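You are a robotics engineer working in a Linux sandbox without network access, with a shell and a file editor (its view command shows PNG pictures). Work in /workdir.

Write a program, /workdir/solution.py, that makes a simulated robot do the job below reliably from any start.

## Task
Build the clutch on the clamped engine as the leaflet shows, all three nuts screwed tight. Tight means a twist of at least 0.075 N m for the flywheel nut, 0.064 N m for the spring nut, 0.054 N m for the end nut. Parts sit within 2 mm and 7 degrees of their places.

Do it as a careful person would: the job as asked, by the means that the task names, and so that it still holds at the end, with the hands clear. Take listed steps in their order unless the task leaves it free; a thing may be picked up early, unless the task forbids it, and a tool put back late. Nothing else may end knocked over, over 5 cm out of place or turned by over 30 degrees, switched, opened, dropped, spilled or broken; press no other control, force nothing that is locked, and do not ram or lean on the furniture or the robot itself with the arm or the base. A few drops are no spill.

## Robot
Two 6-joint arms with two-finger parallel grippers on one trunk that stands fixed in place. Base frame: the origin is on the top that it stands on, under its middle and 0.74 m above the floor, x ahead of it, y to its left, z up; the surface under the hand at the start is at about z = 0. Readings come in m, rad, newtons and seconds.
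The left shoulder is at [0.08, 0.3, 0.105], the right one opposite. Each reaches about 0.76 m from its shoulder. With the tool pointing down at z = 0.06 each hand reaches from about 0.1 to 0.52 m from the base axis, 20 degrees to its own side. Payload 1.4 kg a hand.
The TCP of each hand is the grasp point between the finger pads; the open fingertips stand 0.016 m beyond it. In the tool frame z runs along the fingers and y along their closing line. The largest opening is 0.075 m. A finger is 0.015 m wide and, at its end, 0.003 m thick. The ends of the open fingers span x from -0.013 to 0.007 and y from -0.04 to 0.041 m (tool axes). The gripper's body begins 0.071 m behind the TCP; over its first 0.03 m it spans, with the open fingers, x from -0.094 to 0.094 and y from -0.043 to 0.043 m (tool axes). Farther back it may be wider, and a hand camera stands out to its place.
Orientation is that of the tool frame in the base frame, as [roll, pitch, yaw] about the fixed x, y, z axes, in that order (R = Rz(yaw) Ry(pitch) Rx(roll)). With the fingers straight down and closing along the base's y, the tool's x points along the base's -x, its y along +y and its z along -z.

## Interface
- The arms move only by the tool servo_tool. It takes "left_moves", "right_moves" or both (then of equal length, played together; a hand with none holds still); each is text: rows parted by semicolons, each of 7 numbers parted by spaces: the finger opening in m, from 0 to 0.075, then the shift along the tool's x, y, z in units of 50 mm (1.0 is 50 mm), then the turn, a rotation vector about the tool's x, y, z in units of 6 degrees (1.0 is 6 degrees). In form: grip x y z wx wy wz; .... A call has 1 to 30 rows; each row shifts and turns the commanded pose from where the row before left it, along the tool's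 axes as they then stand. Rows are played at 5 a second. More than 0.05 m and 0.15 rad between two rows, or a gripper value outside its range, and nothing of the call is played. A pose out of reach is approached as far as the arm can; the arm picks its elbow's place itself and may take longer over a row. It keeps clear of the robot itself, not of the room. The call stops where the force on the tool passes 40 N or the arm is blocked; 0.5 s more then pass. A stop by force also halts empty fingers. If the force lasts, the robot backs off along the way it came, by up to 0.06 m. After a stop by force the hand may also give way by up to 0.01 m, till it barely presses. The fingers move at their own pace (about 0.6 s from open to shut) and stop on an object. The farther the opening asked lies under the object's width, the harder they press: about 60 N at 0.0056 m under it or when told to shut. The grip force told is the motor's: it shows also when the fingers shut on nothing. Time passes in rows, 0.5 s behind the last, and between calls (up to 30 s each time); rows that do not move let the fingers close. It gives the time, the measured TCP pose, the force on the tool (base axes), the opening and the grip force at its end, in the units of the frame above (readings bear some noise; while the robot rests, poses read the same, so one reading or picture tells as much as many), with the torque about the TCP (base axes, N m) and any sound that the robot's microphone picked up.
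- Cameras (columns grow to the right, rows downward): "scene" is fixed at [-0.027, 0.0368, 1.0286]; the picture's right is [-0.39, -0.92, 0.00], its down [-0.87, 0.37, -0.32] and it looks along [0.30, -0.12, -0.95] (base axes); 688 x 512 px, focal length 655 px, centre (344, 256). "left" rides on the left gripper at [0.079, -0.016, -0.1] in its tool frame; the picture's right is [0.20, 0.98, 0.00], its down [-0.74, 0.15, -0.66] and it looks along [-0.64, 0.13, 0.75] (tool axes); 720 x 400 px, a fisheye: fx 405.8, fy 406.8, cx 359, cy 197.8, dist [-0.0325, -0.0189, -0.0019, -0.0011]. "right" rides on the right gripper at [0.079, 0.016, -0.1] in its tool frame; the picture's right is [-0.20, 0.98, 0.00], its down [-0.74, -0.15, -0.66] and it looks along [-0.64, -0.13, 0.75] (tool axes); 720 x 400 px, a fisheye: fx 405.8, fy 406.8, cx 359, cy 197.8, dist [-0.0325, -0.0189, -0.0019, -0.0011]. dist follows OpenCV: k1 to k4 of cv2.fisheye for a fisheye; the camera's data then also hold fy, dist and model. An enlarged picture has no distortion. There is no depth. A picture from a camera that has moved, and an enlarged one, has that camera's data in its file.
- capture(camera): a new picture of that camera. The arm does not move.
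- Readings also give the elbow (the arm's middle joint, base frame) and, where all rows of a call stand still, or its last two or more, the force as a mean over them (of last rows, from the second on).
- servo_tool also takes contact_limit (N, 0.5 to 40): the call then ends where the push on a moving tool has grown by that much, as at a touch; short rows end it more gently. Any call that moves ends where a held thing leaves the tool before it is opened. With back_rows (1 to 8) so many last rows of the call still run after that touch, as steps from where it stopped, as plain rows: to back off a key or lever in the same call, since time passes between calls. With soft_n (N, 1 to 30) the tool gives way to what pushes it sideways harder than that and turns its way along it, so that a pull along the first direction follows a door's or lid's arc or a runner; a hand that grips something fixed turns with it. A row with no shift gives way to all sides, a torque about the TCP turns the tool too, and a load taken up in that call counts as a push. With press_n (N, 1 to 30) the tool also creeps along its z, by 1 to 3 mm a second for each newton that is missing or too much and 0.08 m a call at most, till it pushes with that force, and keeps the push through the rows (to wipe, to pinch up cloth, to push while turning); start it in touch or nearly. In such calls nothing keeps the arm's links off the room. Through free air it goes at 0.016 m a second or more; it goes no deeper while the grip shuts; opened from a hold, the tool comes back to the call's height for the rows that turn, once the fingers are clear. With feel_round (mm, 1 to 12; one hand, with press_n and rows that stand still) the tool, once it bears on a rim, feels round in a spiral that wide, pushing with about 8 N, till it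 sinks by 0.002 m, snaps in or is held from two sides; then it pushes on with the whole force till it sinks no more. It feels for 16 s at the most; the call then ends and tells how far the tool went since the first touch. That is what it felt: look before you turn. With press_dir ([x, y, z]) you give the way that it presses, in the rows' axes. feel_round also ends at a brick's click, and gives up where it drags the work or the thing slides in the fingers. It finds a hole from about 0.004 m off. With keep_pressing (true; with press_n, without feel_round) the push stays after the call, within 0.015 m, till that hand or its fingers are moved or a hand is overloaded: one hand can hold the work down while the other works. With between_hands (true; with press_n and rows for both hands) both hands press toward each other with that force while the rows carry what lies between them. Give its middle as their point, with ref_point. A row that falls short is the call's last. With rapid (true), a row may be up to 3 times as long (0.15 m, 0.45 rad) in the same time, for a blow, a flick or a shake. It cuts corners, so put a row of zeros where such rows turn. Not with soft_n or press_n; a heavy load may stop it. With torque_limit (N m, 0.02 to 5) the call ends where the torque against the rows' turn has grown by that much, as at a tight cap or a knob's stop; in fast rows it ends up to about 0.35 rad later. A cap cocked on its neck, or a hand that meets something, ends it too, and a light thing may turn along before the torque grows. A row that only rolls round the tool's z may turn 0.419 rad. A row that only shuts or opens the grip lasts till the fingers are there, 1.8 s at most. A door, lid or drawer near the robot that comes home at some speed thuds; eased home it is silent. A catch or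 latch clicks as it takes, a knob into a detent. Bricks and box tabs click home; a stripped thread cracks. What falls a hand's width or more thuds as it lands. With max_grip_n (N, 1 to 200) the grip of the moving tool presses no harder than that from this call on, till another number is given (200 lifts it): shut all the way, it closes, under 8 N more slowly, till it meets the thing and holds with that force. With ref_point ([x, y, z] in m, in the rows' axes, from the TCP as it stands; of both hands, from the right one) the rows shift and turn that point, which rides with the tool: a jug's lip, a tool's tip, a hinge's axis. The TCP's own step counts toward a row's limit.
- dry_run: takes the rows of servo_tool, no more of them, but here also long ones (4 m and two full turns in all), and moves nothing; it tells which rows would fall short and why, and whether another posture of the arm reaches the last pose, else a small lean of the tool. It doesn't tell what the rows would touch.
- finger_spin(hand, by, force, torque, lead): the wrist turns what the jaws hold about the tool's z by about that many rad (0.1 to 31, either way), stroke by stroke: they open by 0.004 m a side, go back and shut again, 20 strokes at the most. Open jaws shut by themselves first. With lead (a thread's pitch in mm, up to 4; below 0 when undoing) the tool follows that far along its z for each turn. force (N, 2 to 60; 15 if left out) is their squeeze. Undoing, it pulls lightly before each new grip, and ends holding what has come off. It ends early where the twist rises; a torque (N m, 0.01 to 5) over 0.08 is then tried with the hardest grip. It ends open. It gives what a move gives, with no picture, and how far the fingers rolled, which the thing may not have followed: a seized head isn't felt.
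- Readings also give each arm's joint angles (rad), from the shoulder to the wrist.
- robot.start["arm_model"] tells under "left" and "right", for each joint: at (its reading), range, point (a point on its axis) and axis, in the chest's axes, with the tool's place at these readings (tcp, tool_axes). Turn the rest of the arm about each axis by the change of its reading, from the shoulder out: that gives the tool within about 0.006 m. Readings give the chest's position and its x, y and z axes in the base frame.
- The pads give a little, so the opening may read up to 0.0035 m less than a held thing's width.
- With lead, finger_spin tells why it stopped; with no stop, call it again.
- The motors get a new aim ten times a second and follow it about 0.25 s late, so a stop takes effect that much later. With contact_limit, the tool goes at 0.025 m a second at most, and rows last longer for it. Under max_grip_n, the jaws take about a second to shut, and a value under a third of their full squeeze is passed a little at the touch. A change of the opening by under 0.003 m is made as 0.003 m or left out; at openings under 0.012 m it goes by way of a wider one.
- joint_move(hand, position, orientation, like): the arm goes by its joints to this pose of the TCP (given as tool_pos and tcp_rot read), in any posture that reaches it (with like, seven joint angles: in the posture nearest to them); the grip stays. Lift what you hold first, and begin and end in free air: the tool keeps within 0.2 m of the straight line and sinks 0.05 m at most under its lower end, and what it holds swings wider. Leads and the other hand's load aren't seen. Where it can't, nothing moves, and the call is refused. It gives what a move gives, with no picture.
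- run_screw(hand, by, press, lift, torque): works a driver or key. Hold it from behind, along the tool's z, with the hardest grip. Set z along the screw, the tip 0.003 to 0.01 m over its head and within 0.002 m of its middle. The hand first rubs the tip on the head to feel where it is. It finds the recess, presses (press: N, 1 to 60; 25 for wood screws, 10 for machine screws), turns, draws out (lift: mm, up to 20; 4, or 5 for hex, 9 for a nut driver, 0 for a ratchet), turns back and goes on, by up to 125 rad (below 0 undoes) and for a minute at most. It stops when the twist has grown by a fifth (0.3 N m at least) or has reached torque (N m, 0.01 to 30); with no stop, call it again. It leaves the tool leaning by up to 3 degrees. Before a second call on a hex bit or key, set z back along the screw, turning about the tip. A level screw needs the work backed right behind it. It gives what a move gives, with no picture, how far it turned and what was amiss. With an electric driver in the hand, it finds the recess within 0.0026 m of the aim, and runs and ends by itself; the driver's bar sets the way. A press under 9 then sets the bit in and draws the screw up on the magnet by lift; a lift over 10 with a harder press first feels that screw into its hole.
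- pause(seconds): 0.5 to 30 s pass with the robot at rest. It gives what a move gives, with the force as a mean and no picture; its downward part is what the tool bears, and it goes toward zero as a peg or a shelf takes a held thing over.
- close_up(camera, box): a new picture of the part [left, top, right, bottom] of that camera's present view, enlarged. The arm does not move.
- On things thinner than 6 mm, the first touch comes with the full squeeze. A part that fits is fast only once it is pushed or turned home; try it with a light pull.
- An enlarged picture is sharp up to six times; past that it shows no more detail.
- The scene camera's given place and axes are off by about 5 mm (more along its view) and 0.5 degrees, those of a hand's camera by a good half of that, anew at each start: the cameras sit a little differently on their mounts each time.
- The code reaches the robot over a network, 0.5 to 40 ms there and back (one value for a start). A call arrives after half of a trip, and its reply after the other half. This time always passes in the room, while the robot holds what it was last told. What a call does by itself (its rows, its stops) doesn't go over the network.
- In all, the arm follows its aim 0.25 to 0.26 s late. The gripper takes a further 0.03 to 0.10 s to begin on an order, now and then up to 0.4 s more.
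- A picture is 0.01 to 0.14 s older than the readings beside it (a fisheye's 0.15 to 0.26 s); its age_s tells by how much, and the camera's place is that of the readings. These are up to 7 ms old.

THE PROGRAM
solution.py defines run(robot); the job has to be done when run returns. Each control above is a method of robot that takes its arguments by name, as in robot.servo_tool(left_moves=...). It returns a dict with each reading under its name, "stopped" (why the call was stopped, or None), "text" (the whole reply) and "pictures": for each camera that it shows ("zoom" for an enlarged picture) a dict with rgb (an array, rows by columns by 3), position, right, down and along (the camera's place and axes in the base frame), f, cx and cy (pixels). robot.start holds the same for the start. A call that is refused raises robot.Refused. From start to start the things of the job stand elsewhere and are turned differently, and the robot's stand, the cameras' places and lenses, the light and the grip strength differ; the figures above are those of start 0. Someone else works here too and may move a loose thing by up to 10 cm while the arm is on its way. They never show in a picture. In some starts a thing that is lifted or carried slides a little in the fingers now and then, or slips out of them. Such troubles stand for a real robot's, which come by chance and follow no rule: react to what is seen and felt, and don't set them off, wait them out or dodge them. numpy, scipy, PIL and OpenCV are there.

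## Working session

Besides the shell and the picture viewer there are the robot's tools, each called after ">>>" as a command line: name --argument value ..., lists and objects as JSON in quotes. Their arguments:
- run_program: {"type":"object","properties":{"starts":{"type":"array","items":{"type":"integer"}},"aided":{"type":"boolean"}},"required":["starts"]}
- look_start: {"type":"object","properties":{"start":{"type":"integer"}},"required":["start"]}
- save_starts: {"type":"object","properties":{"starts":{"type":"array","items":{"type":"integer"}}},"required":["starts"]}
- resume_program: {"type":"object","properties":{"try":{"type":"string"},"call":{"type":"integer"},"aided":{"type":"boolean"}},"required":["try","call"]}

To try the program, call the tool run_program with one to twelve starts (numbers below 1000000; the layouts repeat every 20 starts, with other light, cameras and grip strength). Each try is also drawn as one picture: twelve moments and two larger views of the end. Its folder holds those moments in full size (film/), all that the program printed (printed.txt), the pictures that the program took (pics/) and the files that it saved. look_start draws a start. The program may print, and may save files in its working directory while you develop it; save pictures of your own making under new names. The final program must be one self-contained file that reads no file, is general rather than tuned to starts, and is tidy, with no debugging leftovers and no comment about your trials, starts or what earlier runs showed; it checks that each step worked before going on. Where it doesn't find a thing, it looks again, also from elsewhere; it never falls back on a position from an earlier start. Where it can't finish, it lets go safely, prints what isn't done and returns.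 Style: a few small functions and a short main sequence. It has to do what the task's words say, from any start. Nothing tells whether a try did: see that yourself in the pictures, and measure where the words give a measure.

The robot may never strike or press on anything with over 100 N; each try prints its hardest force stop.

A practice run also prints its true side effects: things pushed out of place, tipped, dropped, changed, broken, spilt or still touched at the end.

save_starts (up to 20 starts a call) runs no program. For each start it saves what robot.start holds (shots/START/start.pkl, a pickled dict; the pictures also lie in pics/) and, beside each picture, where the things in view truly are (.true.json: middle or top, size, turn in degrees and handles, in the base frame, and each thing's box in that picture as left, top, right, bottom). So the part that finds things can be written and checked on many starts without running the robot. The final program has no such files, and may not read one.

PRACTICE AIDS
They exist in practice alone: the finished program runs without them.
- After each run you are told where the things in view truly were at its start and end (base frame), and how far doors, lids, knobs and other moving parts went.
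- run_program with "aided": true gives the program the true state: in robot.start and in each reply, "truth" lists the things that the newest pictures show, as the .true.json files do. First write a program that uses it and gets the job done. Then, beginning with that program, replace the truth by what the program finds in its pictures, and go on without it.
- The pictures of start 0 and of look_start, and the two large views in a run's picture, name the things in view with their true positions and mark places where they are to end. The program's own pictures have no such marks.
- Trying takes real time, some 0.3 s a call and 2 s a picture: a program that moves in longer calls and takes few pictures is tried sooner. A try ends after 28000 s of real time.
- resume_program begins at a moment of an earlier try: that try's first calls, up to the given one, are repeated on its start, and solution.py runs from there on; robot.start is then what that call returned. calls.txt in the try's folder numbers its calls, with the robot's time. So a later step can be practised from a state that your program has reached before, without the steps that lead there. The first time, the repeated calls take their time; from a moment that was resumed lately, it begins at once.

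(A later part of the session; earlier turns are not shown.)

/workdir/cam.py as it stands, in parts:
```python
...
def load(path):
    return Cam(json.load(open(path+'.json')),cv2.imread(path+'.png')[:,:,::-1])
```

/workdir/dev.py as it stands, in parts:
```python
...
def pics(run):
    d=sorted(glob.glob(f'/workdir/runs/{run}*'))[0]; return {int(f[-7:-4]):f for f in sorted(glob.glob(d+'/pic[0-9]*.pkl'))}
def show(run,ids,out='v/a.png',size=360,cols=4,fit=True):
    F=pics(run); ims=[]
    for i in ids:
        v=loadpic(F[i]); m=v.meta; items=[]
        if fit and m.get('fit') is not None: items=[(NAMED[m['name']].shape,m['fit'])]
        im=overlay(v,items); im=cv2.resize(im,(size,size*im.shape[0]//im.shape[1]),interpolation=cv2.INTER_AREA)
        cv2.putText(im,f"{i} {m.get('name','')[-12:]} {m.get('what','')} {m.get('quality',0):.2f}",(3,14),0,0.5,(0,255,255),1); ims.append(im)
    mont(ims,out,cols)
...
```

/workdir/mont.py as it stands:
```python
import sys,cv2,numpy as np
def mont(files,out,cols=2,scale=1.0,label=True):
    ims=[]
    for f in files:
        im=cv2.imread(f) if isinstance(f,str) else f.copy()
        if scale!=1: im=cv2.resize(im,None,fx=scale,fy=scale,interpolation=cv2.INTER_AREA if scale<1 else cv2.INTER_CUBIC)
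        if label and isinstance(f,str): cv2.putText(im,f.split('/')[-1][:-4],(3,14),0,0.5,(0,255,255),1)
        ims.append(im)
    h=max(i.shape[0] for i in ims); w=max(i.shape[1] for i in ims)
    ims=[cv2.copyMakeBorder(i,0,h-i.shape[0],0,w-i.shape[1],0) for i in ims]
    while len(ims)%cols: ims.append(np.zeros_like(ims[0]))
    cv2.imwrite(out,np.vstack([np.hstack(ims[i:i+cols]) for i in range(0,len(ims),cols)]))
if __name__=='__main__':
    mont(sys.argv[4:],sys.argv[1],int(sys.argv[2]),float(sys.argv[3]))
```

>>> run_program --starts '[7,8,11,17,18,3,9]' --aided true

```text
start 7: the program ran to its end; ended at 1578 s after 805 calls; force stops 0; side effects: none; picture: runs/034_start7/film.png
truly, at the start (base frame, m): brass collet middle [0.16, 0.067, 0.021], turned -61.0 degrees; blue flywheel middle [0.416, -0.092, 0.008], turned 131.0 degrees; pressure plate middle [0.164, 0.015, 0.019], turned 14.0 degrees; yellow clutch shoe middle [0.267, -0.272, 0.02], turned 27.0 degrees; clutch spring middle [0.428, 0.158, 0.005], turned 138.0 degrees; two-speed clutch bell middle [0.152, -0.109, 0.021], turned -124.0 degrees; large pinion middle [0.366, -0.285, 0.021], turned 127.0 degrees; small pinion middle [0.264, 0.023, 0.021], turned 164.0 degrees; flywheel nut middle [0.159, -0.25, 0.007], turned -132.0 degrees; spring nut middle [0.316, -0.279, 0.021], turned -98.0 degrees; end nut middle [0.21, 0.071, 0.022], turned -86.0 degrees; long coil spring middle [0.377, 0.288, 0.034], turned -20.0 degrees; short coil spring middle [0.329, 0.288, 0.032], turned 120.0 degrees; thick spring collar middle [0.377, 0.338, 0.016], turned -90.0 degrees; thin spring collar middle [0.329, 0.338, 0.013], turned -90.0 degrees; spring cup middle [0.377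, 0.388, 0.015], turned -90.0 degrees
truly, at the end (base frame, m): blue flywheel middle [0.285, -0.08, 0.094], turned 151.0 degrees; clutch spring middle [0.285, -0.081, 0.107], turned 137.0 degrees; two-speed clutch bell middle [0.285, -0.08, 0.117], turned -135.0 degrees; large pinion middle [0.285, -0.08, 0.127], turned 165.0 degrees; small pinion middle [0.285, -0.08, 0.134], turned 164.0 degrees; end nut middle [0.285, -0.08, 0.144], turned -99.0 degrees; long coil spring middle [0.377, 0.288, 0.034], turned -20.0 degrees; short coil spring middle [0.329, 0.288, 0.032], turned 120.0 degrees; thick spring collar middle [0.377, 0.338, 0.016], turned -90.0 degrees; thin spring collar middle [0.329, 0.338, 0.013], turned -90.0 degrees; spring cup middle [0.377, 0.388, 0.015], turned -90.0 degrees; short coil spring middle [0.281, 0.288, 0.032], turned 50.0 degrees; spring board middle [0.305, 0.338, 0.011], turned -90.0 degrees; spring cup middle [0.329, 0.388, 0.015], turned -90.0 degrees; thin spring collar middle [0.281, 0.338, 0.013], turned -90.0 degrees; spring cup middle [0.281, 0.388, 0.015], turned -90.0 degrees

start 8: the program ran to its end; ended at 1665 s after 854 calls; force stops 0; side effects: none; picture: runs/034_start8/film.png
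truly, at the start (base frame, m): brass collet middle [0.322, 0.139, 0.021], turned -50.0 degrees; blue flywheel middle [0.413, -0.002, 0.008], turned 58.0 degrees; pressure plate middle [0.335, 0.089, 0.019], turned 25.0 degrees; yellow clutch shoe middle [0.207, -0.265, 0.02], turned 49.0 degrees; clutch spring middle [0.449, -0.064, 0.005], turned -55.0 degrees; two-speed clutch bell middle [0.335, -0.006, 0.025], turned 51.0 degrees; large pinion middle [0.304, -0.24, 0.021], turned 149.0 degrees; small pinion middle [0.432, 0.114, 0.021], turned 175.0 degrees; flywheel nut middle [0.291, -0.173, 0.007], turned -161.0 degrees; spring nut middle [0.255, -0.252, 0.021], turned -76.0 degrees; end nut middle [0.37, 0.152, 0.022], turned -75.0 degrees; short coil spring middle [0.379, 0.288, 0.032], turned 120.0 degrees; long coil spring middle [0.427, 0.288, 0.034], turned -20.0 degrees; short coil spring middle [0.331, 0.288, 0.032], turned 50.0 degrees; thin spring collar middle [0.379, 0.338, 0.013], turned -90.0 degrees; thick spring collar middle [0.427, 0.338, 0.016], turned -90.0 degrees
truly, at the end (base frame, m): brass collet middle [0.335, -0.08, 0.088], turned -71.0 degrees; blue flywheel middle [0.335, -0.08, 0.094], turned 67.0 degrees; pressure plate middle [0.335, -0.08, 0.095], turned 67.0 degrees; clutch spring middle [0.335, -0.08, 0.107], turned -62.0 degrees; two-speed clutch bell middle [0.335, -0.08, 0.117], turned 38.0 degrees; large pinion middle [0.335, -0.08, 0.127], turned 158.0 degrees; small pinion middle [0.336, -0.08, 0.134], turned 158.0 degrees; end nut middle [0.335, -0.08, 0.144], turned -95.0 degrees; short coil spring middle [0.379, 0.288, 0.032], turned 120.0 degrees; long coil spring middle [0.427, 0.288, 0.034], turned -20.0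 degrees; short coil spring middle [0.331, 0.288, 0.032], turned 50.0 degrees; thin spring collar middle [0.379, 0.338, 0.013], turned -90.0 degrees; thick spring collar middle [0.427, 0.338, 0.016], turned -90.0 degrees; spring board middle [0.355, 0.338, 0.011], turned -90.0 degrees; thin spring collar middle [0.331, 0.338, 0.013], turned -90.0 degrees; spring cup middle [0.379, 0.388, 0.015], turned -90.0 degrees
Trying again: the flywheel nut is not where it was.

start 11: the program ran to its end; ended at 1654 s after 881 calls; force stops 0; side effects: none; picture: runs/034_start11/film.png
truly, at the start (base frame, m): brass collet middle [0.275, 0.102, 0.021], turned -48.0 degrees; blue flywheel middle [0.232, -0.407, 0.008], turned 102.0 degrees; pressure plate middle [0.29, 0.052, 0.019], turned 27.0 degrees; yellow clutch shoe middle [0.206, -0.277, 0.02], turned 9.0 degrees; clutch spring middle [0.467, -0.042, 0.005], turned -141.0 degrees; two-speed clutch bell middle [0.411, -0.24, 0.021], turned 53.0 degrees; large pinion middle [0.296, -0.321, 0.021], turned 109.0 degrees; small pinion middle [0.386, 0.082, 0.021], turned 177.0 degrees; flywheel nut middle [0.487, -0.242, 0.007], turned -21.0 degrees; spring nut middle [0.251, -0.299, 0.021], turned -116.0 degrees; end nut middle [0.323, 0.117, 0.022], turned -73.0 degrees; short coil spring middle [0.379, 0.238, 0.032], turned 120.0 degrees; long coil spring middle [0.427, 0.238, 0.034], turned -20.0 degrees; thin spring collar middle [0.379, 0.288, 0.013], turned -90.0 degrees; thick spring collar middle [0.427, 0.288, 0.016], turned -90.0 degrees; spring cup middle [0.379, 0.338, 0.015], turned -90.0 degrees
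truly, at the end (base frame, m): brass collet middle [0.335, -0.13, 0.088], turned -70.0 degrees; blue flywheel middle [0.335, -0.13, 0.094], turned -145.0 degrees; pressure plate middle [0.335, -0.13, 0.095], turned 36.0 degrees; clutch spring middle [0.335, -0.13, 0.107], turned -139.0 degrees; two-speed clutch bell middle [0.335, -0.13, 0.117], turned 78.0 degrees; large pinion middle [0.335, -0.129, 0.127], turned 138.0 degrees; small pinion middle [0.335, -0.13, 0.134], turned 137.0 degrees; end nut middle [0.335, -0.13, 0.144], turned -97.0 degrees; short coil spring middle [0.379, 0.238, 0.032], turned 120.0 degrees; long coil spring middle [0.427, 0.238, 0.034], turned -20.0 degrees; thin spring collar middle [0.379, 0.288, 0.013], turned -90.0 degrees; thick spring collar middle [0.427, 0.288, 0.016], turned -90.0 degrees; spring cup middle [0.379, 0.338, 0.015], turned -90.0 degrees; spring cup middle [0.427, 0.338, 0.015], turned -90.0 degrees; spring board middle [0.355, 0.288, 0.011], turned -90.0 degrees; short coil spring middle [0.331, 0.238, 0.032], turned 50.0 degrees
Trying again: the blue flywheel is not where it was.

start 17: the program ran to its end; ended at 2357 s after 1253 calls; force stops 0; side effects: cl plate is still touched; cl shoe is still touched; picture: runs/034_start17/film.png
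truly, at the start (base frame, m): brass collet middle [0.212, 0.035, 0.021], turned -50.0 degrees; blue flywheel middle [0.393, -0.203, 0.008], turned -125.0 degrees; pressure plate middle [0.226, -0.015, 0.019], turned 25.0 degrees; yellow clutch shoe middle [0.157, -0.31, 0.02], turned 55.0 degrees; clutch spring middle [0.397, 0.032, 0.005], turned -121.0 degrees; two-speed clutch bell middle [0.305, 0.148, 0.021], turned 40.0 degrees; large pinion middle [0.251, -0.276, 0.021], turned 155.0 degrees; small pinion middle [0.322, 0.01, 0.021], turned 175.0 degrees; flywheel nut middle [0.274, -0.345, 0.016], turned 27.0 degrees; spring nut middle [0.204, -0.293, 0.021], turned -70.0 degrees; end nut middle [0.26, 0.048, 0.022], turned -75.0 degrees; thick spring collar middle [0.377, 0.288, 0.016], turned -90.0 degrees; long coil spring middle [0.377, 0.238, 0.034], turned -20.0 degrees; spring cup middle [0.377, 0.338, 0.015], turned -90.0 degrees; short coil spring middle [0.329, 0.238, 0.032], turned 120.0 degrees; thin spring collar middle [0.329, 0.288, 0.013], turned -90.0 degrees
truly, at the end (base frame, m): blue flywheel middle [0.285, -0.13, 0.094], turned -47.0 degrees; pressure plate middle [0.28, -0.134, 0.141], turned -97.0 degrees; yellow clutch shoe middle [0.279, -0.134, 0.145], turned -99.0 degrees; clutch spring middle [0.397, 0.032, 0.005], turned -121.0 degrees; two-speed clutch bell middle [0.305, 0.148, 0.021], turned 40.0 degrees; large pinion middle [0.251, -0.276, 0.021], turned 155.0 degrees; small pinion middle [0.322, 0.01, 0.021], turned 175.0 degrees; flywheel nut middle [0.285, -0.13, 0.103], turned -171.0 degrees; spring nut middle [0.204, -0.293, 0.021], turned -70.0 degrees; end nut middle [0.26, 0.048, 0.022], turned -75.0 degrees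; thick spring collar middle [0.377, 0.288, 0.016], turned -90.0 degrees; long coil spring middle [0.377, 0.238, 0.034], turned -20.0 degrees; spring cup middle [0.377, 0.338, 0.015], turned -90.0 degrees; short coil spring middle [0.329, 0.238, 0.032], turned 120.0 degrees; thin spring collar middle [0.329, 0.288, 0.013], turned -90.0 degrees; spring cup middle [0.329, 0.338, 0.015], turned -90.0 degrees
Trying again: the pressure plate does not go on the shaft.
Trying again: row 1 steps farther than a row can; nothing moved.
Trying again: row 1 steps farther than a row can; nothing moved.
Trying again: row 1 steps farther than a row can; nothing moved.
Trying again: row 1 steps farther than a row can; nothing moved.
Trying again: row 1 steps farther than a row can; nothing moved.
Trying again: row 1 steps farther than a row can; nothing moved.
Trying again: there is no free way to a pose.
Trying again: row 1 steps farther than a row can; nothing moved.
Trying again: the yellow clutch shoe does not go on the shaft.
Trying again: row 1 steps farther than a row can; nothing moved.
Trying again: the yellow clutch shoe is not seen in the fingers.
Trying again: there is no room to set the yellow clutch shoe down.
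Trying again: there is no room to set the yellow clutch shoe down.
Trying again: there is no room to set the yellow clutch shoe down.
Trying again: there is no room to set the yellow clutch shoe down.
Trying again: there is no room to set the yellow clutch shoe down.
Trying again: there is no room to set the yellow clutch shoe down.
Trying again: there is no room to set the yellow clutch shoe down.
Trying again: there is no room to set the yellow clutch shoe down.
Trying again: there is no room to set the yellow clutch shoe down.
Trying again: there is no room to set the yellow clutch shoe down.
Trying again: there is no room to set the yellow clutch shoe down.
Trying again: there is no room to set the yellow clutch shoe down.
Trying again: there is no room to set the yellow clutch shoe down.
Trying again: there is no room to set the yellow clutch shoe down.
ck (most recent call last):
  File "solution.py", line 1898, in go
    install(b,part); save_state(b,f'{i+1:02d}')
    ~~~~~~~^^^^^^^^
  File "solution.py", line 1836, in install
    raise Trouble(f'the {part.name} could not be fitted')
<run_path>.Trouble: the yellow clutch shoe could not be fitted

start 18: the program ran to its end; ended at 1493 s after 743 calls; force stops 0; side effects: none; picture: runs/034_start18/film.png
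truly, at the start (base frame, m): brass collet middle [0.263, 0.153, 0.021], turned -71.0 degrees; blue flywheel middle [0.167, -0.182, 0.008], turned 43.0 degrees; pressure plate middle [0.258, 0.101, 0.019], turned 4.0 degrees; yellow clutch shoe middle [0.299, -0.247, 0.02], turned 46.0 degrees; clutch spring middle [0.103, -0.075, 0.005], turned -24.0 degrees; two-speed clutch bell middle [0.218, 0.008, 0.021], turned 150.0 degrees; large pinion middle [0.397, -0.228, 0.021], turned 146.0 degrees; small pinion middle [0.357, 0.091, 0.021], turned 154.0 degrees; flywheel nut middle [0.289, -0.151, 0.007], turned -87.0 degrees; spring nut middle [0.348, -0.238, 0.021], turned -79.0 degrees; end nut middle [0.313, 0.148, 0.022], turned -96.0 degrees; long coil spring middle [0.377, 0.288, 0.034], turned -20.0 degrees; short coil spring middle [0.329, 0.288, 0.032], turned 120.0 degrees; thick spring collar middle [0.377, 0.338, 0.016], turned -90.0 degrees; clutch parts board middle [0.353, -0.263, 0.012], turned -79.0 degrees; thin spring collar middle [0.329, 0.338, 0.013], turned -90.0 degrees
truly, at the end (base frame, m): brass collet middle [0.285, -0.08, 0.088], turned -157.0 degrees; blue flywheel middle [0.286, -0.08, 0.094], turned 12.0 degrees; two-speed clutch bell middle [0.285, -0.08, 0.117], turned 134.0 degrees; large pinion middle [0.285, -0.08, 0.127], turned -166.0 degrees; small pinion middle [0.285, -0.08, 0.134], turned 134.0 degrees; end nut middle [0.285, -0.08, 0.144], turned -116.0 degrees; long coil spring middle [0.377, 0.288, 0.034], turned -20.0 degrees; short coil spring middle [0.329, 0.288, 0.032], turned 120.0 degrees; thick spring collar middle [0.377, 0.338, 0.016], turned -90.0 degrees; thin spring collar middle [0.329, 0.338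, 0.013], turned -90.0 degrees; spring cup middle [0.377, 0.388, 0.015], turned -90.0 degrees; short coil spring middle [0.281, 0.288, 0.032], turned 50.0 degrees; spring board middle [0.305, 0.338, 0.011], turned -90.0 degrees; spring cup middle [0.329, 0.388, 0.015], turned -90.0 degrees; thin spring collar middle [0.281, 0.338, 0.013], turned -90.0 degrees; spring cup middle [0.281, 0.388, 0.015], turned -90.0 degrees

start 3: the program ran to its end; ended at 1583 s after 782 calls; force stops 0; side effects: none; picture: runs/034_start3/film.png
truly, at the start (base frame, m): brass collet middle [0.219, -0.006, 0.021], turned -72.0 degrees; blue flywheel middle [0.291, -0.23, 0.016], turned -84.0 degrees; pressure plate middle [0.213, -0.058, 0.019], turned 3.0 degrees; yellow clutch shoe middle [0.278, -0.314, 0.02], turned 2.0 degrees; clutch spring middle [0.238, 0.113, 0.005], turned 24.0 degrees; two-speed clutch bell middle [0.154, 0.07, 0.021], turned -16.0 degrees; large pinion middle [0.362, -0.369, 0.021], turned 102.0 degrees; small pinion middle [0.312, -0.07, 0.021], turned 153.0 degrees; spring nut middle [0.32, -0.342, 0.021], turned -123.0 degrees; end nut middle [0.269, -0.013, 0.022], turned -97.0 degrees; spring cup middle [0.377, 0.288, 0.015], turned -90.0 degrees; thick spring collar middle [0.377, 0.238, 0.016], turned -90.0 degrees; spring cup middle [0.329, 0.288, 0.015], turned -90.0 degrees; thin spring collar middle [0.329, 0.238, 0.013], turned -90.0 degrees; long coil spring middle [0.377, 0.188, 0.034], turned -20.0 degrees; short coil spring middle [0.329, 0.188, 0.032], turned 120.0 degrees
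truly, at the end (base frame, m): blue flywheel middle [0.285, -0.18, 0.094], turned -139.0 degrees; clutch spring middle [0.285, -0.18, 0.107], turned -23.0 degrees; two-speed clutch bell middle [0.285, -0.18, 0.117], turned -63.0 degrees; large pinion middle [0.286, -0.18, 0.127], turned 117.0 degrees; small pinion middle [0.285, -0.18, 0.134], turned 117.0 degrees; end nut middle [0.285, -0.18, 0.144], turned -130.0 degrees; spring cup middle [0.377, 0.288, 0.015], turned -90.0 degrees; thick spring collar middle [0.377, 0.238, 0.016], turned -90.0 degrees; spring cup middle [0.329, 0.288, 0.015], turned -90.0 degrees; thin spring collar middle [0.329, 0.238, 0.013], turned -90.0 degrees; long coil spring middle [0.377, 0.188, 0.034], turned -20.0 degrees; short coil spring middle [0.329, 0.188, 0.032], turned 120.0 degrees; spring cup middle [0.281, 0.288, 0.015], turned -90.0 degrees; spring board middle [0.305, 0.238, 0.011], turned -90.0 degrees; thin spring collar middle [0.281, 0.238, 0.013], turned -90.0 degrees; short coil spring middle [0.281, 0.188, 0.032], turned 50.0 degrees

start 9: the program ran to its end; ended at 1591 s after 780 calls; force stops 0; side effects: none; picture: runs/034_start9/film.png
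truly, at the start (base frame, m): brass collet middle [0.355, -0.058, 0.021], turned -80.0 degrees; blue flywheel middle [0.249, -0.248, 0.008], turned 54.0 degrees; pressure plate middle [0.341, -0.108, 0.019], turned -5.0 degrees; yellow clutch shoe middle [0.281, -0.384, 0.02], turned 33.0 degrees; clutch spring middle [0.438, -0.312, 0.005], turned -148.0 degrees; two-speed clutch bell middle [0.259, -0.135, 0.021], turned -118.0 degrees; large pinion middle [0.381, -0.388, 0.021], turned 133.0 degrees; small pinion middle [0.438, -0.134, 0.021], turned 145.0 degrees; flywheel nut middle [0.363, -0.204, 0.015], turned -152.0 degrees; spring nut middle [0.331, -0.386, 0.021], turned -92.0 degrees; end nut middle [0.403, -0.071, 0.022], turned -105.0 degrees; spring cup middle [0.379, 0.238, 0.015], turned -90.0 degrees; spring cup middle [0.427, 0.238, 0.015], turned -90.0 degrees; spring cup middle [0.331, 0.238, 0.015], turned -90.0 degrees; thick spring collar middle [0.427, 0.188, 0.016], turned -90.0 degrees; thin spring collar middle [0.379, 0.188, 0.013], turned -90.0 degrees
truly, at the end (base frame, m): blue flywheel middle [0.335, -0.23, 0.094], turned 60.0 degrees; two-speed clutch bell middle [0.335, -0.23, 0.117], turned -136.0 degrees; large pinion middle [0.336, -0.23, 0.127], turned 164.0 degrees; small pinion middle [0.336, -0.23, 0.134], turned 164.0 degrees; end nut middle [0.335, -0.23, 0.144], turned -118.0 degrees; spring cup middle [0.379, 0.238, 0.015], turned -90.0 degrees; spring cup middle [0.427, 0.238, 0.015], turned -90.0 degrees; spring cup middle [0.331, 0.238, 0.015], turned -90.0 degrees; thick spring collar middle [0.427, 0.188, 0.016], turned -90.0 degrees; thin spring collar middle [0.379, 0.188, 0.013], turned -90.0 degrees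; spring board middle [0.355, 0.188, 0.011], turned -90.0 degrees; spring cup middle [0.283, 0.238, 0.015], turned -90.0 degrees; thin spring collar middle [0.331, 0.188, 0.013], turned -90.0 degrees; long coil spring middle [0.427, 0.138, 0.034], turned -20.0 degrees; short coil spring middle [0.379, 0.138, 0.032], turned 120.0 degrees; thick spring collar middle [0.283, 0.188, 0.016], turned -90.0 degrees
Trying again: there is no way to grip the flywheel nut.
```

```bash
cd /workdir; W=190 ./lg 034_start17 'STATE 03' 'engine' | head -150
```

```text
[290 620] STATE 03 call 290 real 450 cpu 71
[292 625] pressure plate grip 0.81 lean 10 open 0.043 [0.   0.   0.04]
[296 634]   inspect 0.87 0.58 [-3.23  3.98  0.38  0.74  0.44  0.8 ] <err -2.5 1.3 -0.2 yaw 0 z17 t0>
[300 639]   inspect 0.89 0.83 [ 0.15 -1.12  0.48 -0.29 -0.05 -0.11] <err -1.9 0.3 0.2 yaw -0 z17 t0>
[302 642]   at [-0.58 -0.05 -0.19 -0.19  0.    0.04] [ 0.4 -0.6  0.3]
[306 647]   held 0.92 [-0.25  0.08  0.32 -0.42  0.47  0.22] y 0.2 0.026 <err -1.3 0.3 0.8 yaw 0 z50 t1>
[311 657]   held 0.96 [ 0.02 -0.    0.04  0.01  0.52 -0.21] y 0.17 0.026 <err 1.0 -0.5 -0.1 yaw 0 z147 t1>
[312 657]   off [-0.01 -0.81 -0.82  0.1   0.11 -0.44] <err 0.2 0.1 -0.0 yaw 0 z147 t1>
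[313 659]   pressed 0 138.9 138.5 [0.8 0.  0.6] <err -0.2 -0.4 -0.1 yaw 0 z138 t1>
[314 662]   pressed 0 105.5 105.0 [1.1 1.6 0.4] <err -0.4 -0.4 0.4 yaw 0 z105 t1>
[317 664]   held 0.93 [-0.05  0.09 -0.11 -0.18  0.43  0.08] y 0.16 0.026 <err -0.2 0.3 0.2 yaw -0 z105 t1>
[318 664]   off [ 0.55  1.22 -0.02 -0.07 -0.07  0.25] <err 0.1 0.3 -0.1 yaw -0 z105 t1>
[320 666]   off [ 0.71  0.7   0.41 -0.03 -0.03 -0.35] <err -0.4 0.2 0.3 yaw 0 z105 t1>
[323 669]   off [ 0.76 -0.19 -0.41 -0.08 -0.07  0.07] <err -0.3 0.3 0.5 yaw 1 z105 t1>
[326 672]   off [-0.47 -1.03 -0.22  0.01 -0.02  0.15] <err 0.1 -0.4 -0.3 yaw 1 z105 t1>
[329 677]   pressed 0 96.0 102.1 [0.9 2.1 4.7] <err -0.0 -0.5 -0.5 yaw 1 z102 t1>
[331 683]   pressed 0.5 96.0 101.7 [0.3 0.8 4.3] <err -0.8 0.2 -0.9 yaw 1 z102 t1>
[333 689]   pressed 1.0 96.0 101.9 [ 0.  -0.2  3.4] <err -0.8 0.7 -0.7 yaw 0 z102 t1>
[336 692]   held 0.94 [-0.03  0.01 -0.02 -0.42  0.56 -0.  ] y 0.16 0.026 <err 0.1 0.2 0.0 yaw 0 z106 t1>
[337 692]   off [ 0.78  0.35  0.57 -0.03  0.04 -0.3 ] <err 0.3 -0.2 0.5 yaw 0 z106 t1>
[340 695]   off [-0.23  0.35  0.07 -0.03 -0.07  0.04] <err 0.4 -0.2 -0.0 yaw 0 z105 t1>
[341 696]   pressed 0 96.0 101.9 [0.9 1.9 8.3] <err 0.9 -0.1 -0.7 yaw 0 z102 t1>
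[343 703]   pressed 0.5 96.0 102.4 [-2.  -2.1  5. ] <err -0.1 1.0 -0.2 yaw 0 z102 t1>
[345 709]   pressed 1.0 96.0 102.4 [2.7 2.7 6.2] <err -0.1 -0.3 -0.2 yaw -0 z102 t1>
[348 712]   held 0.93 [ 0.   -0.02  0.02 -0.47  0.46  0.01] y 0.16 0.026 <err 0.3 -0.5 0.1 yaw 1 z105 t1>
[349 712]   off [ 0.75 -0.86  0.14 -0.22 -0.11  0.29] <err -0.0 -0.3 0.0 yaw 1 z105 t1>
[351 714]   off [ 0.22  0.2   0.1   0.02 -0.04  0.  ] <err 0.1 0.1 -0.0 yaw 0 z105 t1>
[352 715]   STOP stopped in row 4 (right hand): the force on the tool changed by as much as was asked; the commanded pose now lies on the row's line, as far along as the tool got right joint
[352 715]   pressed 0 96.0 102.7 [ 0.6  0.3 -0.1] <err 0.0 -0.7 0.1 yaw 0 z102 t1>
[354 722]   pressed 0.5 96.0 102.1 [-2.9 -1.2  2.3] <err -0.0 -0.7 -0.5 yaw 0 z102 t1>
[356 728]   pressed 1.0 96.0 102.1 [-1.  -0.2  4.9] <err 0.7 -0.2 -0.5 yaw 1 z102 t1>
[359 730]   held 0.92 [-0.   -0.02  0.02 -0.57  0.34 -0.12] y 0.16 0.026 <err -0.9 0.2 0.5 yaw 0 z105 t1>
[360 730]   off [ 0.32  0.69  0.4  -0.58 -0.65 -0.42] <err -0.2 -0.1 0.3 yaw 0 z105 t1>
[363 734]   off [-0.36  0.36  0.23  0.17  0.14  0.24] <err 0.5 -0.4 0.1 yaw -0 z105 t1>
[365 736]   off [-0.37  0.36  0.5   0.14  0.18  0.06] <err 0.5 -0.4 0.4 yaw 1 z106 t1>
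[367 737]   off [ 0.14  0.37  0.24  0.13  0.01 -0.09] <err 0.5 0.1 0.1 yaw 0 z105 t1>
[368 739]   STOP stopped in row 4 (right hand): the force on the tool changed by as much as was asked; the commanded pose now lies on the row's line, as far along as the tool got right joint
[368 739]   pressed 0 96.0 103.1 [-1.8 -1.7 -0.8] <err 0.3 0.0 0.5 yaw 0 z103 t1>
[370 745]   pressed 0.5 96.0 102.3 [0.4 1.3 6. ] <err 0.1 -0.2 -0.3 yaw 0 z102 t1>
[372 752]   pressed 1.0 96.0 102.2 [-1.1 -1.1  5.1] <err 0.4 -0.4 -0.4 yaw 0 z102 t1>
[375 754]   held 0.93 [ 0.   -0.06  0.05 -0.31  0.51 -0.02] y 0.17 0.026 <err -0.1 0.7 0.5 yaw 0 z104 t1>
[376 754]   off [ 0.39 -0.95 -0.56 -0.57 -0.32  0.06] <err -0.1 0.5 0.3 yaw 1 z104 t1>
[379 758]   off [ 0.52 -0.6  -0.24 -0.09 -0.19  0.  ] <err 0.2 0.3 0.7 yaw 0 z105 t1>
[381 759]   off [ 0.07 -0.47 -0.   -0.06 -0.07  0.02] <err 0.4 -0.3 -0.1 yaw 0 z105 t1>
[382 761]   pressed 0 96.0 102.4 [1.3 1.5 5.7] <err 0.0 -0.1 -0.2 yaw 0 z102 t1>
[384 767]   pressed 0.5 96.0 102.5 [0.2 0.7 5. ] <err -0.9 0.4 -0.1 yaw -0 z102 t1>
[386 773]   pressed 1.0 96.0 102.5 [-3.3 -3.7  0.9] <err -1.1 0.6 -0.1 yaw 0 z102 t1>
[386 773] TROUBLE the pressure plate does not go on the shaft <z102 y-99 t1>
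[387 776] lay [  78.  -168.     3.5] tilt 0
[392 818]   down [ 0.84  1.03 -1.06  0.03 -0.2   0.1 ] [3.28 0.11 4.92]
[395 821]   inspect 0.94 0.36 [1.35 1.22 1.27 0.08 0.09 0.14] <err -0.3 -0.6 0.7 yaw -0 z0 t0>
[395 821] pressure plate grip 0.98 lean 10 open 0.043 [0.   0.   0.05]
[398 824]   inspect 0.97 0.82 [-0.49 -0.05 -0.44 -0.13 -0.21  0.1 ] <err -0.6 -0.2 0.2 yaw 0 z0 t0>
[402 830]   inspect 0.99 0.75 [-0.16 -0.21 -0.53 -0.04 -0.14 -0.01] <err -0.8 -0.1 -0.3 yaw 0 z0 t0>
[407 837]   at [-0.62 -0.57 -0.5   0.35 -0.13 -0.26] [ 1.5 -0.1  2.9]
[411 842]   held 0.94 [-0.83  0.21 -0.42  0.26  0.05 -0.06] y 0.11 0.026 <err -0.2 -0.2 0.5 yaw 0 z46 t2>
[416 853]   held 0.93 [ 0.01  0.01 -0.04  0.1  -0.04 -0.01] y 0.1 0.026 <err 0.7 0.1 0.6 yaw 0 z146 t2>
[417 853]   off [ 0.13 -1.61 -1.55 -1.12 -0.05 -0.59] <err 0.4 0.1 0.2 yaw -0 z146 t2>
[419 855]   off [ 0.2   0.24 -0.47 -0.18 -0.03 -0.36] <err 0.2 -0.2 -0.7 yaw 0 z148 t1>
[420 856]   pressed 0 138.9 137.9 [1.8 0.5 0.6] <err 0.4 -0.2 -0.7 yaw 0 z138 t0>
[421 859]   pressed 0 105.5 103.9 [1.6 0.4 0.7] <err -0.4 -0.4 -0.7 yaw -0 z104 t0>
[424 861]   held 0.91 [-0.04 -0.01 -0.06 -0.38  0.36  0.33] y 0.13 0.026 <err -0.7 0.3 -0.5 yaw 0 z105 t0>
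[425 861]   off [ 0.35  0.71  0.19 -0.04 -0.02  0.7 ] <err -0.4 0.6 0.1 yaw 0 z105 t0>
[428 865]   off [-0.22 -0.04  0.07  0.09 -0.06 -0.01] <err -0.0 0.2 -0.0 yaw 0 z105 t0>
[429 866]   pressed 0 96.0 102.4 [0.6 1.5 6.9] <err 0.7 -0.1 -0.2 yaw 0 z102 t1>
[431 873]   pressed 0.5 96.0 102.2 [2.2 1.  6.5] <err 0.0 0.7 -0.4 yaw 0 z102 t1>
[433 879]   pressed 1.0 96.0 102.2 [1.7 1.4 8.9] <err -0.0 -0.1 -0.4 yaw 0 z102 t1>
[436 882]   held 0.92 [ 0.07  0.18 -0.17  0.2  -0.51 -0.93] y 0.03 0.026 <err 0.5 0.1 0.3 yaw -0 z105 t0>
[437 882]   off [ 1.11 -0.22 -0.57  0.07  0.16 -1.01] <err 0.6 -0.2 0.3 yaw -1 z105 t0>
[440 885]   off [-0.74 -0.17 -0.41  0.01 -0.21  0.27] <err -0.1 -0.3 -0.5 yaw -0 z105 t0>
[443 888]   off [-0.17 -0.28  0.76  0.03  0.09  0.23] <err 0.8 0.1 -0.3 yaw -0 z106 t0>
[444 890]   pressed 0 96.0 101.6 [1.2 1.8 6.8] <err 0.2 -0.2 -1.0 yaw -1 z102 t1>
[446 896]   pressed 0.5 96.0 101.7 [0.4 1.  6.6] <err -0.1 -0.5 -0.9 yaw -0 z102 t1>
[448 902]   pressed 1.0 96.0 101.8 [-3.1 -1.9  3.8] <err 0.5 -0.0 -0.8 yaw -0 z102 t2>
[451 905]   held 0.92 [-0.04 -0.2   0.3   0.72  0.26  0.61] y 0.12 0.026 <err 0.3 -0.6 0.0 yaw -0 z105 t0>
[452 905]   off [ 0.2  -0.86  0.26  0.48  0.1   0.41] <err 0.1 0.0 0.2 yaw -0 z105 t0>
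[455 908]   off [ 0.22  0.26  0.81  0.08 -0.1  -0.1 ] <err 0.2 -0.1 -0.3 yaw 0 z106 t0>
[456 910]   pressed 0 96.0 102.2 [1.6 0.6 6.5] <err -0.6 0.2 -0.4 yaw 0 z102 t1>
[458 916]   pressed 0.5 96.0 102.1 [-0.3  1.   5.3] <err -0.7 0.2 -0.5 yaw -0 z102 t1>
[460 922]   pressed 1.0 96.0 102.3 [ 0.5 -0.8  5.3] <err -1.0 0.0 -0.3 yaw -0 z102 t1>
[463 925]   held 0.93 [-0.    0.05 -0.18 -0.54  0.03  0.07] y 0.1 0.026 <err 0.0 0.2 0.0 yaw 0 z104 t1>
[464 925]   off [ 0.74  0.58 -0.67 -0.82  0.03 -0.18] <err 0.5 -0.0 0.2 yaw 0 z104 t1>
[467 928]   off [ 0.15  0.57 -0.04  0.42 -0.31  0.01] <err 0.5 -0.4 -0.1 yaw 0 z105 t1>
[470 932]   off [-0.72  0.57  0.02  0.29  0.15  0.05] <err -0.3 0.4 -0.1 yaw -0 z105 t0>
[473 935]   off [-0.    0.57 -0.14  0.06  0.1  -0.17] <err 0.6 -0.3 -0.2 yaw 0 z105 t0>
[476 940]   STOP stopped in row 4 (right hand): the force on the tool changed by as much as was asked; the commanded pose now lies on the row's line, as far along as the tool got right joint
[476 940]   pressed 0 96.0 102.7 [-2.2 -2.3 -0.6] <err 0.9 0.2 0.1 yaw -0 z102 t1>
[478 946]   pressed 0.5 96.0 101.8 [0.3 0.8 4.8] <err 0.1 0.2 -0.8 yaw -0 z101 t3>
[480 952]   pressed 1.0 96.0 100.2 [1.1 1.1 5.6] <err 0.3 0.5 -0.4 yaw -0 z96 t14>
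[483 955]   held 0.89 [-0.07  0.19  0.26 12.18  3.64  0.16] y 0.11 0.026 <err 0.9 -0.7 0.3 yaw 0 z101 t13>
[484 955]   off [-0.62 -2.61 -0.5  11.69  3.11  0.36] <err 0.2 0.2 0.4 yaw 0 z101 t13>
[485 955] TROUBLE row 1 steps farther than a row can; nothing moved <z101 y-98 t13>
[486 957] lay [  78.   -168.      1.98] tilt 0
[490 998]   down [-0.28  0.09 -1.07  0.07  0.15 -0.  ] [2.14 0.98 3.2 ]
[493 1002]   inspect 0.99 0.0 [-0.44 -1.12  1.15 -0.19 -0.09  0.04] <err -1.2 -0.9 0.5 yaw 0 z0 t0>
[493 1002] pressure plate grip 1.01 lean 10 open 0.043 [0.   0.   0.05]
[496 1006]   inspect 0.99 0.62 [ 0.26  1.44  0.15  0.1   0.04 -0.02] <err 0.3 -0.7 0.7 yaw 0 z0 t0>
[500 1011]   inspect 0.99 0.5 [-1.32 -0.29 -0.78 -0.09 -0.04  0.33] <err -0.4 0.5 -0.1 yaw 0 z0 t0>
[502 1014]   at [ 0.13 -0.14 -0.73  0.01  0.03  0.11] [ 0.8 -0.1  1.8]
[506 1019]   held 0.96 [ 0.19 -0.24 -0.01  0.1   0.13  0.13] y 0.17 0.026 <err -0.6 -0.1 1.0 yaw 1 z50 t0>
[511 1029]   held 0.9 [ 0.05  0.15 -0.18  0.22  0.05 -0.17] y 0.12 0.026 <err -0.2 0.5 0.4 yaw 0 z148 t1>
[512 1029]   off [ 0.75 -0.16 -0.57 -0.21  0.05 -0.3 ] <err -0.3 0.3 0.2 yaw 0 z148 t1>
[513 1031]   pressed 0 138.9 136.7 [1.4 0.6 1.8] <err -0.4 -0.1 0.1 yaw 0 z137 t0>
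[514 1034]   pressed 0 105.5 102.9 [1.  1.5 1.7] <err -0.5 0.5 0.3 yaw 0 z102 t0>
[517 1036]   held 0.93 [-0.01  0.03 -0.08 -0.02  0.28  0.23] y 0.12 0.026 <err -0.2 -0.0 0.5 yaw 0 z103 t0>
[518 1036]   off [-0.27 -1.27 -2.47  0.04 -0.04  0.06] <err -0.2 0.5 0.4 yaw 1 z103 t0>
[521 1040]   off [ 0.27 -0.59  0.97 -0.02 -0.13  0.49] <err 0.4 -0.2 -0.1 yaw -0 z106 t0>
[524 1043]   off [ 0.15  0.1  -0.59  0.02  0.03 -0.05] <err 0.1 -0.2 0.3 yaw 0 z105 t0>
[525 1044]   pressed 0 96.0 102.6 [1. 2. 8.] <err 0.8 -0.3 -0.0 yaw 0 z102 t1>
[527 1050]   pressed 0.5 96.0 102.3 [1.2 1.8 7.2] <err -0.3 -0.2 -0.3 yaw 0 z102 t1>
[529 1057]   pressed 1.0 96.0 102.6 [1.1 0.5 6. ] <err -0.9 -0.2 0.0 yaw 1 z102 t1>
[532 1060]   held 0.95 [-0.15 -0.08  0.1  -0.44  0.64 -0.05] y 0.25 0.026 <err -0.4 0.2 0.1 yaw 0 z104 t1>
[533 1060]   off [ 1.32  1.19 -1.04 -0.52  0.1  -0.46] <err 0.0 -0.3 -0.1 yaw -0 z104 t1>
[536 1063]   off [ 0.02 -0.34  0.65  0.15 -0.05  0.22] <err -0.3 0.2 0.6 yaw 1 z106 t0>
[537 1065]   pressed 0 96.0 102.3 [1.6 1.9 7.2] <err -0.4 0.6 -0.3 yaw 1 z102 t1>
[539 1071]   pressed 0.5 96.0 99.5 [-3.2 -1.3  1.4] <err 0.1 -0.5 -0.1 yaw -0 z97 t14>
[541 1077]   pressed 1.0 96.0 99.6 [2.9 3.1 5. ] <err -0.1 0.1 0.0 yaw -1 z96 t16>
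[544 1080]   held 0.88 [ 0.11  0.34  0.31 14.17 -0.13  0.9 ] y 0.15 0.026 <err -0.0 -0.5 -0.1 yaw 0 z102 t15>
[545 1080]   off [-0.72 -0.93  0.16 14.23 -0.26  0.81] <err -0.2 -0.3 0.0 yaw 0 z102 t15>
[546 1080] TROUBLE row 1 steps farther than a row can; nothing moved <z102 y-98 t15>
[547 1082] lay [  78.  -168.     2.3] tilt 0
[551 1123]   down [ 0.31  1.18 -0.91 -0.1   0.03 -0.01] [1.31 0.39 3.17]
[554 1126]   inspect 0.98 0.0 [ 0.15  0.32  1.86 -0.06 -0.33  0.19] <err -0.8 -0.3 1.3 yaw -0 z0 t0>
[554 1126] pressure plate grip 0.81 lean 10 open 0.043 [0.   0.   0.05]
[557 1130]   inspect 0.99 0.35 [-0.9   0.21 -0.88  0.03 -0.05  0.27] <err -0.2 0.4 0.4 yaw -0 z0 t0>
[561 1135]   inspect 0.99 0.6 [ 0.56  0.   -0.34 -0.02  0.04 -0.36] <err -0.4 -0.1 0.0 yaw -0 z0 t0>
[563 1138]   at [ 0.35 -0.29 -0.64  0.23  0.26  0.  ] [1.1 0.  1.7]
[567 1143]   held 0.94 [-0.32  0.41 -0.17  0.26  0.02  0.15] y 0.17 0.026 <err 0.2 0.4 0.1 yaw -0 z49 t0>
[571 1151]   held 0.92 [0.04 0.02 0.01 0.24 0.1  0.16] y 0.13 0.026 <err 0.0 0.3 -0.4 yaw 1 z147 t0>
[572 1151]   off [-0.08 -1.07 -1.29  0.07  0.12  0.09] <err -0.1 0.2 -0.5 yaw 1 z147 t0>
[573 1153]   pressed 0 138.9 136.9 [2.3 0.8 1.3] <err 0.3 -0.0 0.3 yaw 0 z136 t1>
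[574 1156]   pressed 0 105.5 103.6 [1.6 1.3 0.8] <err 0.5 -0.3 -0.0 yaw 0 z103 t1>
[577 1158]   held 0.92 [-0.04 -0.   -0.07 -0.33  0.38  0.23] y 0.16 0.026 <err 0.4 -0.5 0.2 yaw 1 z103 t1>
[578 1158]   off [ 0.44 -0.62 -1.7  -0.33 -0.35  0.31] <err 0.3 -0.3 0.2 yaw 1 z103 t1>
[581 1162]   off [-0.3   0.4   1.96  0.39  0.27  0.1 ] <err 0.4 0.2 -0.1 yaw 1 z107 t0>
[584 1165]   off [-0.18  0.39  0.12  0.03  0.09  0.07] <err 0.4 0.1 0.0 yaw 1 z105 t0>
[585 1167]   pressed 0 96.0 102.3 [2.5 1.4 8.5] <err -0.7 0.7 -0.3 yaw 1 z102 t1>
[587 1173]   pressed 0.5 96.0 102.0 [1.3 1.4 7.5] <err -0.3 0.4 -0.6 yaw 0 z102 t1>
[589 1179]   pressed 1.0 96.0 101.9 [-3.1 -2.4  4.3] <err -0.9 1.3 -0.7 yaw 0 z102 t1>
[592 1182]   held 0.91 [ 0.04 -0.02 -0.03 -0.39 -0.06 -0.53] y 0.12 0.026 <err 0.2 0.4 0.3 yaw -0 z104 t0>
[593 1182]   off [ 1.06 -0.3  -1.72 -0.51 -0.22 -0.54] <err 0.6 -0.1 0.2 yaw -0 z104 t0>
[596 1185]   off [-0.2   1.07  0.84  0.26  0.08  0.01] <err 0.1 -0.1 -0.3 yaw -1 z106 t1>
[598 1187]   off [ 0.18  0.14 -0.27  0.16 -0.1   0.12] <err 0.1 -0.3 -0.4 yaw -0 z105 t0>
[599 1189]   pressed 0 96.0 101.8 [1.2 1.4 7. ] <err 0.1 -0.4 -0.8 yaw -1 z102 t1>
[601 1195]   pressed 0.5 96.0 101.9 [1.8 1.9 5.6] <err 0.3 -1.3 -0.7 yaw -1 z102 t1>
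[603 1201]   pressed 1.0 96.0 99.9 [0.6 1.4 3.5] <err 0.1 0.3 -0.7 yaw -1 z96 t14>
[606 1204]   held 0.84 [-0.07  0.28  0.11 11.91  3.45  0.3 ] y 0.11 0.026 <err 0.2 -0.3 0.1 yaw -0 z102 t13>
[607 1204]   off [-0.16 -1.07  0.32 11.73  3.15  0.39] <err -0.3 0.4 0.2 yaw 0 z102 t13>
[608 1204] TROUBLE row 1 steps farther than a row can; nothing moved <z102 y-98 t13>
[609 1206] lay [  78.   -168.      1.81] tilt 0
```

```bash
cd /workdir; grep -n "on shaft\|STATE" runs/034_start17/log.txt | head -20 | cut -c1-200; grep -h "on shaft blue" runs/03[024]_*/log.txt | cut -c1-160; cat > /tmp/t.py <<'EOF'
import sys; sys.path.insert(0,'/workdir')
from dev import *
ids=[i for i,f in pics('034_start17').items() if (m:=pickle.load(open(f,'rb'))).get('what')=='seat' and m['name'] in('blue flywheel','flywheel nut')]
print(ids); show('034_start17',ids,size=480,cols=3)
EOF
./py /tmp/t.py
```

```text
56:[86 159]   on shaft brass collet 0.0 0.87 0.42 [  0.73   0.09  83.88   0.14  -0.4  -23.07] z 84.5 <err 0.0 0.0 0.6 yaw 0 z84 t0>
57:[86 159] STATE 01 call 86 real 170 cpu 30
71:[115 201]   on shaft blue flywheel 0.0 0.83 0.83 [-0.52 -0.38 86.02  0.16  0.07 83.3 ] z 85.4 <err 1.0 0.0 -0.6 yaw 1 z86 t0>
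72:[115 201] STATE 02 call 115 real 199 cpu 35
104:[197 360]   on shaft flywheel nut 0.0 0.95 0.48 [-0.02  0.08 99.66  0.19 -0.06  7.65] z 99.7 <err 0.0 0.0 0.4 yaw 1 z99 t0>
121:[288 620]   on shaft flywheel nut 0.0 0.93 0.73 [ 0.26 -0.14 94.75 -0.06  0.12 11.12] z 95.0 <err 0.0 0.0 0.7 yaw 2 z94 t0>
123:[290 620]   on shaft blue flywheel 0.0 0.66 0.85 [-0.8  -0.5  86.32 -0.03  0.42 81.46] z 85.1 <err 1.0 0.0 -0.9 yaw -1 z86 t0>
124:[290 620] STATE 03 call 290 real 450 cpu 71
466:[856 1657]   on shaft pressure plate 0.0 0.74 0.91 [ -0.79   0.84  99.02  -1.58  -0.15 -97.32] z 92.1 <err 1.0 -1.0 -7.5 yaw 2 z96 t12>
467:[856 1657] STATE 04 call 856 real 1495 cpu 351
[135 236]   on shaft blue flywheel 0.75 0.93 [-0.06 -0.78 86.15  0.43  0.14 77.5 ] z 85.8 <err 0.0 1.0 -0.2 yaw 1 z86 t0>
[294 645]   on shaft blue flywheel 0.72 0.9 [-0.53 -0.9  86.6   0.54  0.9  76.48] z 85.7 <err 0.0 1.0 -0.3 yaw -1 z86 t0>
[203 335]   on shaft blue flywheel 0.82 0.05 [ 0.45  0.82 86.1   0.1  -0.1  77.64] z 86.6 <err 0.0 -1.0 0.6 yaw -0 z86 t0>
[366 749]   on shaft blue flywheel 0.76 0.82 [-0.83 -0.63 86.51  0.5   0.68 78.14] z 85.3 <err 1.0 1.0 -0.7 yaw 1 z86 t0>
[124 220]   on shaft blue flywheel 0.77 0.9 [  0.15  -0.03  85.97  -0.1    0.11 -42.7 ] z 86.1 <err 0.0 0.0 0.1 yaw 0 z86 t0>
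[266 575]   on shaft blue flywheel 0.81 0.74 [ -0.57  -0.17  86.79  -0.47   0.8  -44.45] z 86.2 <err 0.0 0.0 0.2 yaw -1 z86 t0>
[127 222]   on shaft blue flywheel 0.79 0.8 [  1.05  -0.32  85.99   0.25  -0.17 137.43] z 86.5 <err -1.0 0.0 0.5 yaw -2 z86 t0>
[339 730]   on shaft blue flywheel 0.8 0.76 [  0.13  -0.64  86.94   0.03   1.19 137.53] z 86.9 <err -1.0 0.0 0.9 yaw -1 z86 t0>
[132 218]   on shaft blue flywheel 0.85 0.06 [-0.04 -0.85 86.06  0.19 -0.07 91.04] z 85.7 <err 0.0 1.0 -0.3 yaw 1 z86 t0>
[287 622]   on shaft blue flywheel 0.76 0.67 [-0.33 -0.9  86.25 -0.07  0.25 90.63] z 85.3 <err 0.0 1.0 -0.7 yaw 1 z86 t0>
[193 364]   on shaft blue flywheel 0.84 0.52 [   0.29   -0.53   85.95    0.09    0.01 -118.43] z 86.0 <err 0.0 1.0 0.0 yaw 2 z86 t0>
[350 764]   on shaft blue flywheel 0.73 0.73 [   0.04   -0.49   86.17   -0.3     0.3  -118.47] z 86.1 <err 0.0 1.0 0.1 yaw 2 z86 t0>
[131 218]   on shaft blue flywheel 0.83 0.2 [ 0.48  0.42 85.97 -0.14 -0.05  0.97] z 86.6 <err 0.0 0.0 0.6 yaw -1 z86 t0>
[316 680]   on shaft blue flywheel 0.8 0.5 [ 0.09  0.2  86.33 -0.31  0.25  1.24] z 86.6 <err 0.0 0.0 0.6 yaw -1 z86 t0>
[131 214]   on shaft blue flywheel 0.84 0.19 [-0.35  0.37 85.93  0.01 -0.15 61.69] z 85.8 <err 1.0 0.0 -0.2 yaw -0 z86 t0>
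[273 571]   on shaft blue flywheel 0.66 0.77 [-0.87  0.18 86.34 -0.69  0.45 62.22] z 85.5 <err 1.0 0.0 -0.5 yaw 0 z86 t0>
[130 214]   on shaft blue flywheel 0.79 0.88 [  0.62   0.78  86.16  -0.29   0.13 -44.3 ] z 87.1 <err -1.0 -1.0 1.1 yaw -1 z86 t0>
[264 561]   on shaft blue flywheel 0.79 0.7 [  0.17   0.57  86.71  -0.74   0.19 -43.93] z 87.3 <err -1.0 -1.0 1.3 yaw -1 z86 t0>
[130 207]   on shaft blue flywheel 0.84 0.93 [ 0.37 -0.31 86.13  0.26  0.19 90.06] z 86.4 <err 0.0 0.0 0.4 yaw 2 z86 t0>
[286 612]   on shaft blue flywheel 0.7 0.9 [-0.32 -0.54 86.98  0.76  0.88 87.63] z 86.5 <err 0.0 0.0 0.5 yaw -0 z86 t0>
[123 209]   on shaft blue flywheel 0.79 0.91 [ 0.89 -0.35 86.06 -0.05  0.29  8.41] z 86.8 <err -1.0 0.0 0.8 yaw 0 z86 t0>
[288 617]   on shaft blue flywheel 0.76 0.85 [ 0.27 -0.42 86.77 -0.17  0.95  9.48] z 87.2 <err -1.0 0.0 1.2 yaw 1 z86 t0>
[126 218]   on shaft blue flywheel 0.79 0.86 [ -0.01   0.81  86.05  -0.33   0.11 -29.75] z 86.5 <err 0.0 -1.0 0.5 yaw -1 z86 t0>
[664 1291]   on shaft blue flywheel 0.79 0.82 [ -0.28   0.57  86.36  -0.66  -0.02 -28.93] z 86.6 <err 0.0 -1.0 0.6 yaw 0 z86 t0>
[123 231]   on shaft blue flywheel 0.79 0.76 [ 0.61  0.5  86.03  0.17  0.15 68.54] z 86.8 <err 0.0 0.0 0.8 yaw 1 z86 t0>
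[257 578]   on shaft blue flywheel 0.75 0.77 [ 0.15  0.36 86.48 -0.45  0.5  67.83] z 86.9 <err 0.0 0.0 0.9 yaw -0 z86 t0>
[187 319]   on shaft blue flywheel 0.0 0.78 0.06 [ 1.18  0.19 85.75  0.3  -0.16 35.98] z 86.2 <err -1.0 0.0 0.2 yaw 1 z86 t0>
[341 678]   on shaft blue flywheel 0.0 0.69 0.71 [ 0.33  0.06 86.46  0.26  0.79 36.35] z 87.0 <err -1.0 0.0 1.0 yaw 1 z86 t0>
[115 201]   on shaft blue flywheel 0.0 0.83 0.83 [-0.52 -0.38 86.02  0.16  0.07 83.3 ] z 85.4 <err 1.0 0.0 -0.6 yaw 1 z86 t0>
[290 620]   on shaft blue flywheel 0.0 0.66 0.85 [-0.8  -0.5  86.32 -0.03  0.42 81.46] z 85.1 <err 1.0 0.0 -0.9 yaw -1 z86 t0>
[135 227]   on shaft blue flywheel 0.0 0.8 0.86 [ 0.67  0.67 86.2   0.24  0.29 90.76] z 87.2 <err -1.0 -1.0 1.2 yaw 1 z86 t0>
[283 585]   on shaft blue flywheel 0.0 0.7 0.83 [ 0.49  0.01 86.3  -0.2   0.44 12.64] z 86.9 <err -1.0 0.0 0.9 yaw 1 z86 t0>
[130 226]   on shaft blue flywheel 0.0 0.69 0.64 [   0.63    0.44   85.7     1.2     0.44 -138.14] z 84.6 <err -1.0 0.0 -1.4 yaw -0 z86 t0>
[285 622]   on shaft blue flywheel 0.0 0.67 0.75 [   0.53    0.47   86.31   -0.41   -0.3  -138.57] z 87.2 <err -1.0 0.0 1.2 yaw -1 z86 t0>
[123 205]   on shaft blue flywheel 0.0 0.82 0.89 [  0.76   0.7   86.04  -0.18   0.23 -26.44] z 87.1 <err -1.0 -1.0 1.1 yaw 2 z86 t0>
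[319 639]   on shaft blue flywheel 0.0 0.83 0.77 [  0.59   0.64  86.13  -0.41   0.15 -29.17] z 87.3 <err -1.0 -1.0 1.3 yaw -1 z86 t0>
[126 221]   on shaft blue flywheel 0.0 0.8 0.72 [ 0.03  0.92 85.98  0.13  0.19 67.93] z 86.4 <err 0.0 -1.0 0.4 yaw 1 z86 t0>
[325 676]   on shaft blue flywheel 0.0 0.73 0.74 [-0.56  0.62 86.58 -0.55  0.65 67.31] z 86.4 <err 0.0 -1.0 0.4 yaw 0 z86 t0>
[125 207]   on shaft blue flywheel 0.0 0.83 0.92 [-0.21  0.12 86.06  0.45  0.3  59.73] z 85.9 <err 0.0 0.0 -0.1 yaw -0 z86 t0>
[341 712]   on shaft blue flywheel 0.0 0.71 0.82 [-0.56  0.1  86.4   0.77  0.55 60.18] z 85.8 <err 0.0 0.0 -0.2 yaw 0 z86 t0>
[13, 28, 29, 30]
```

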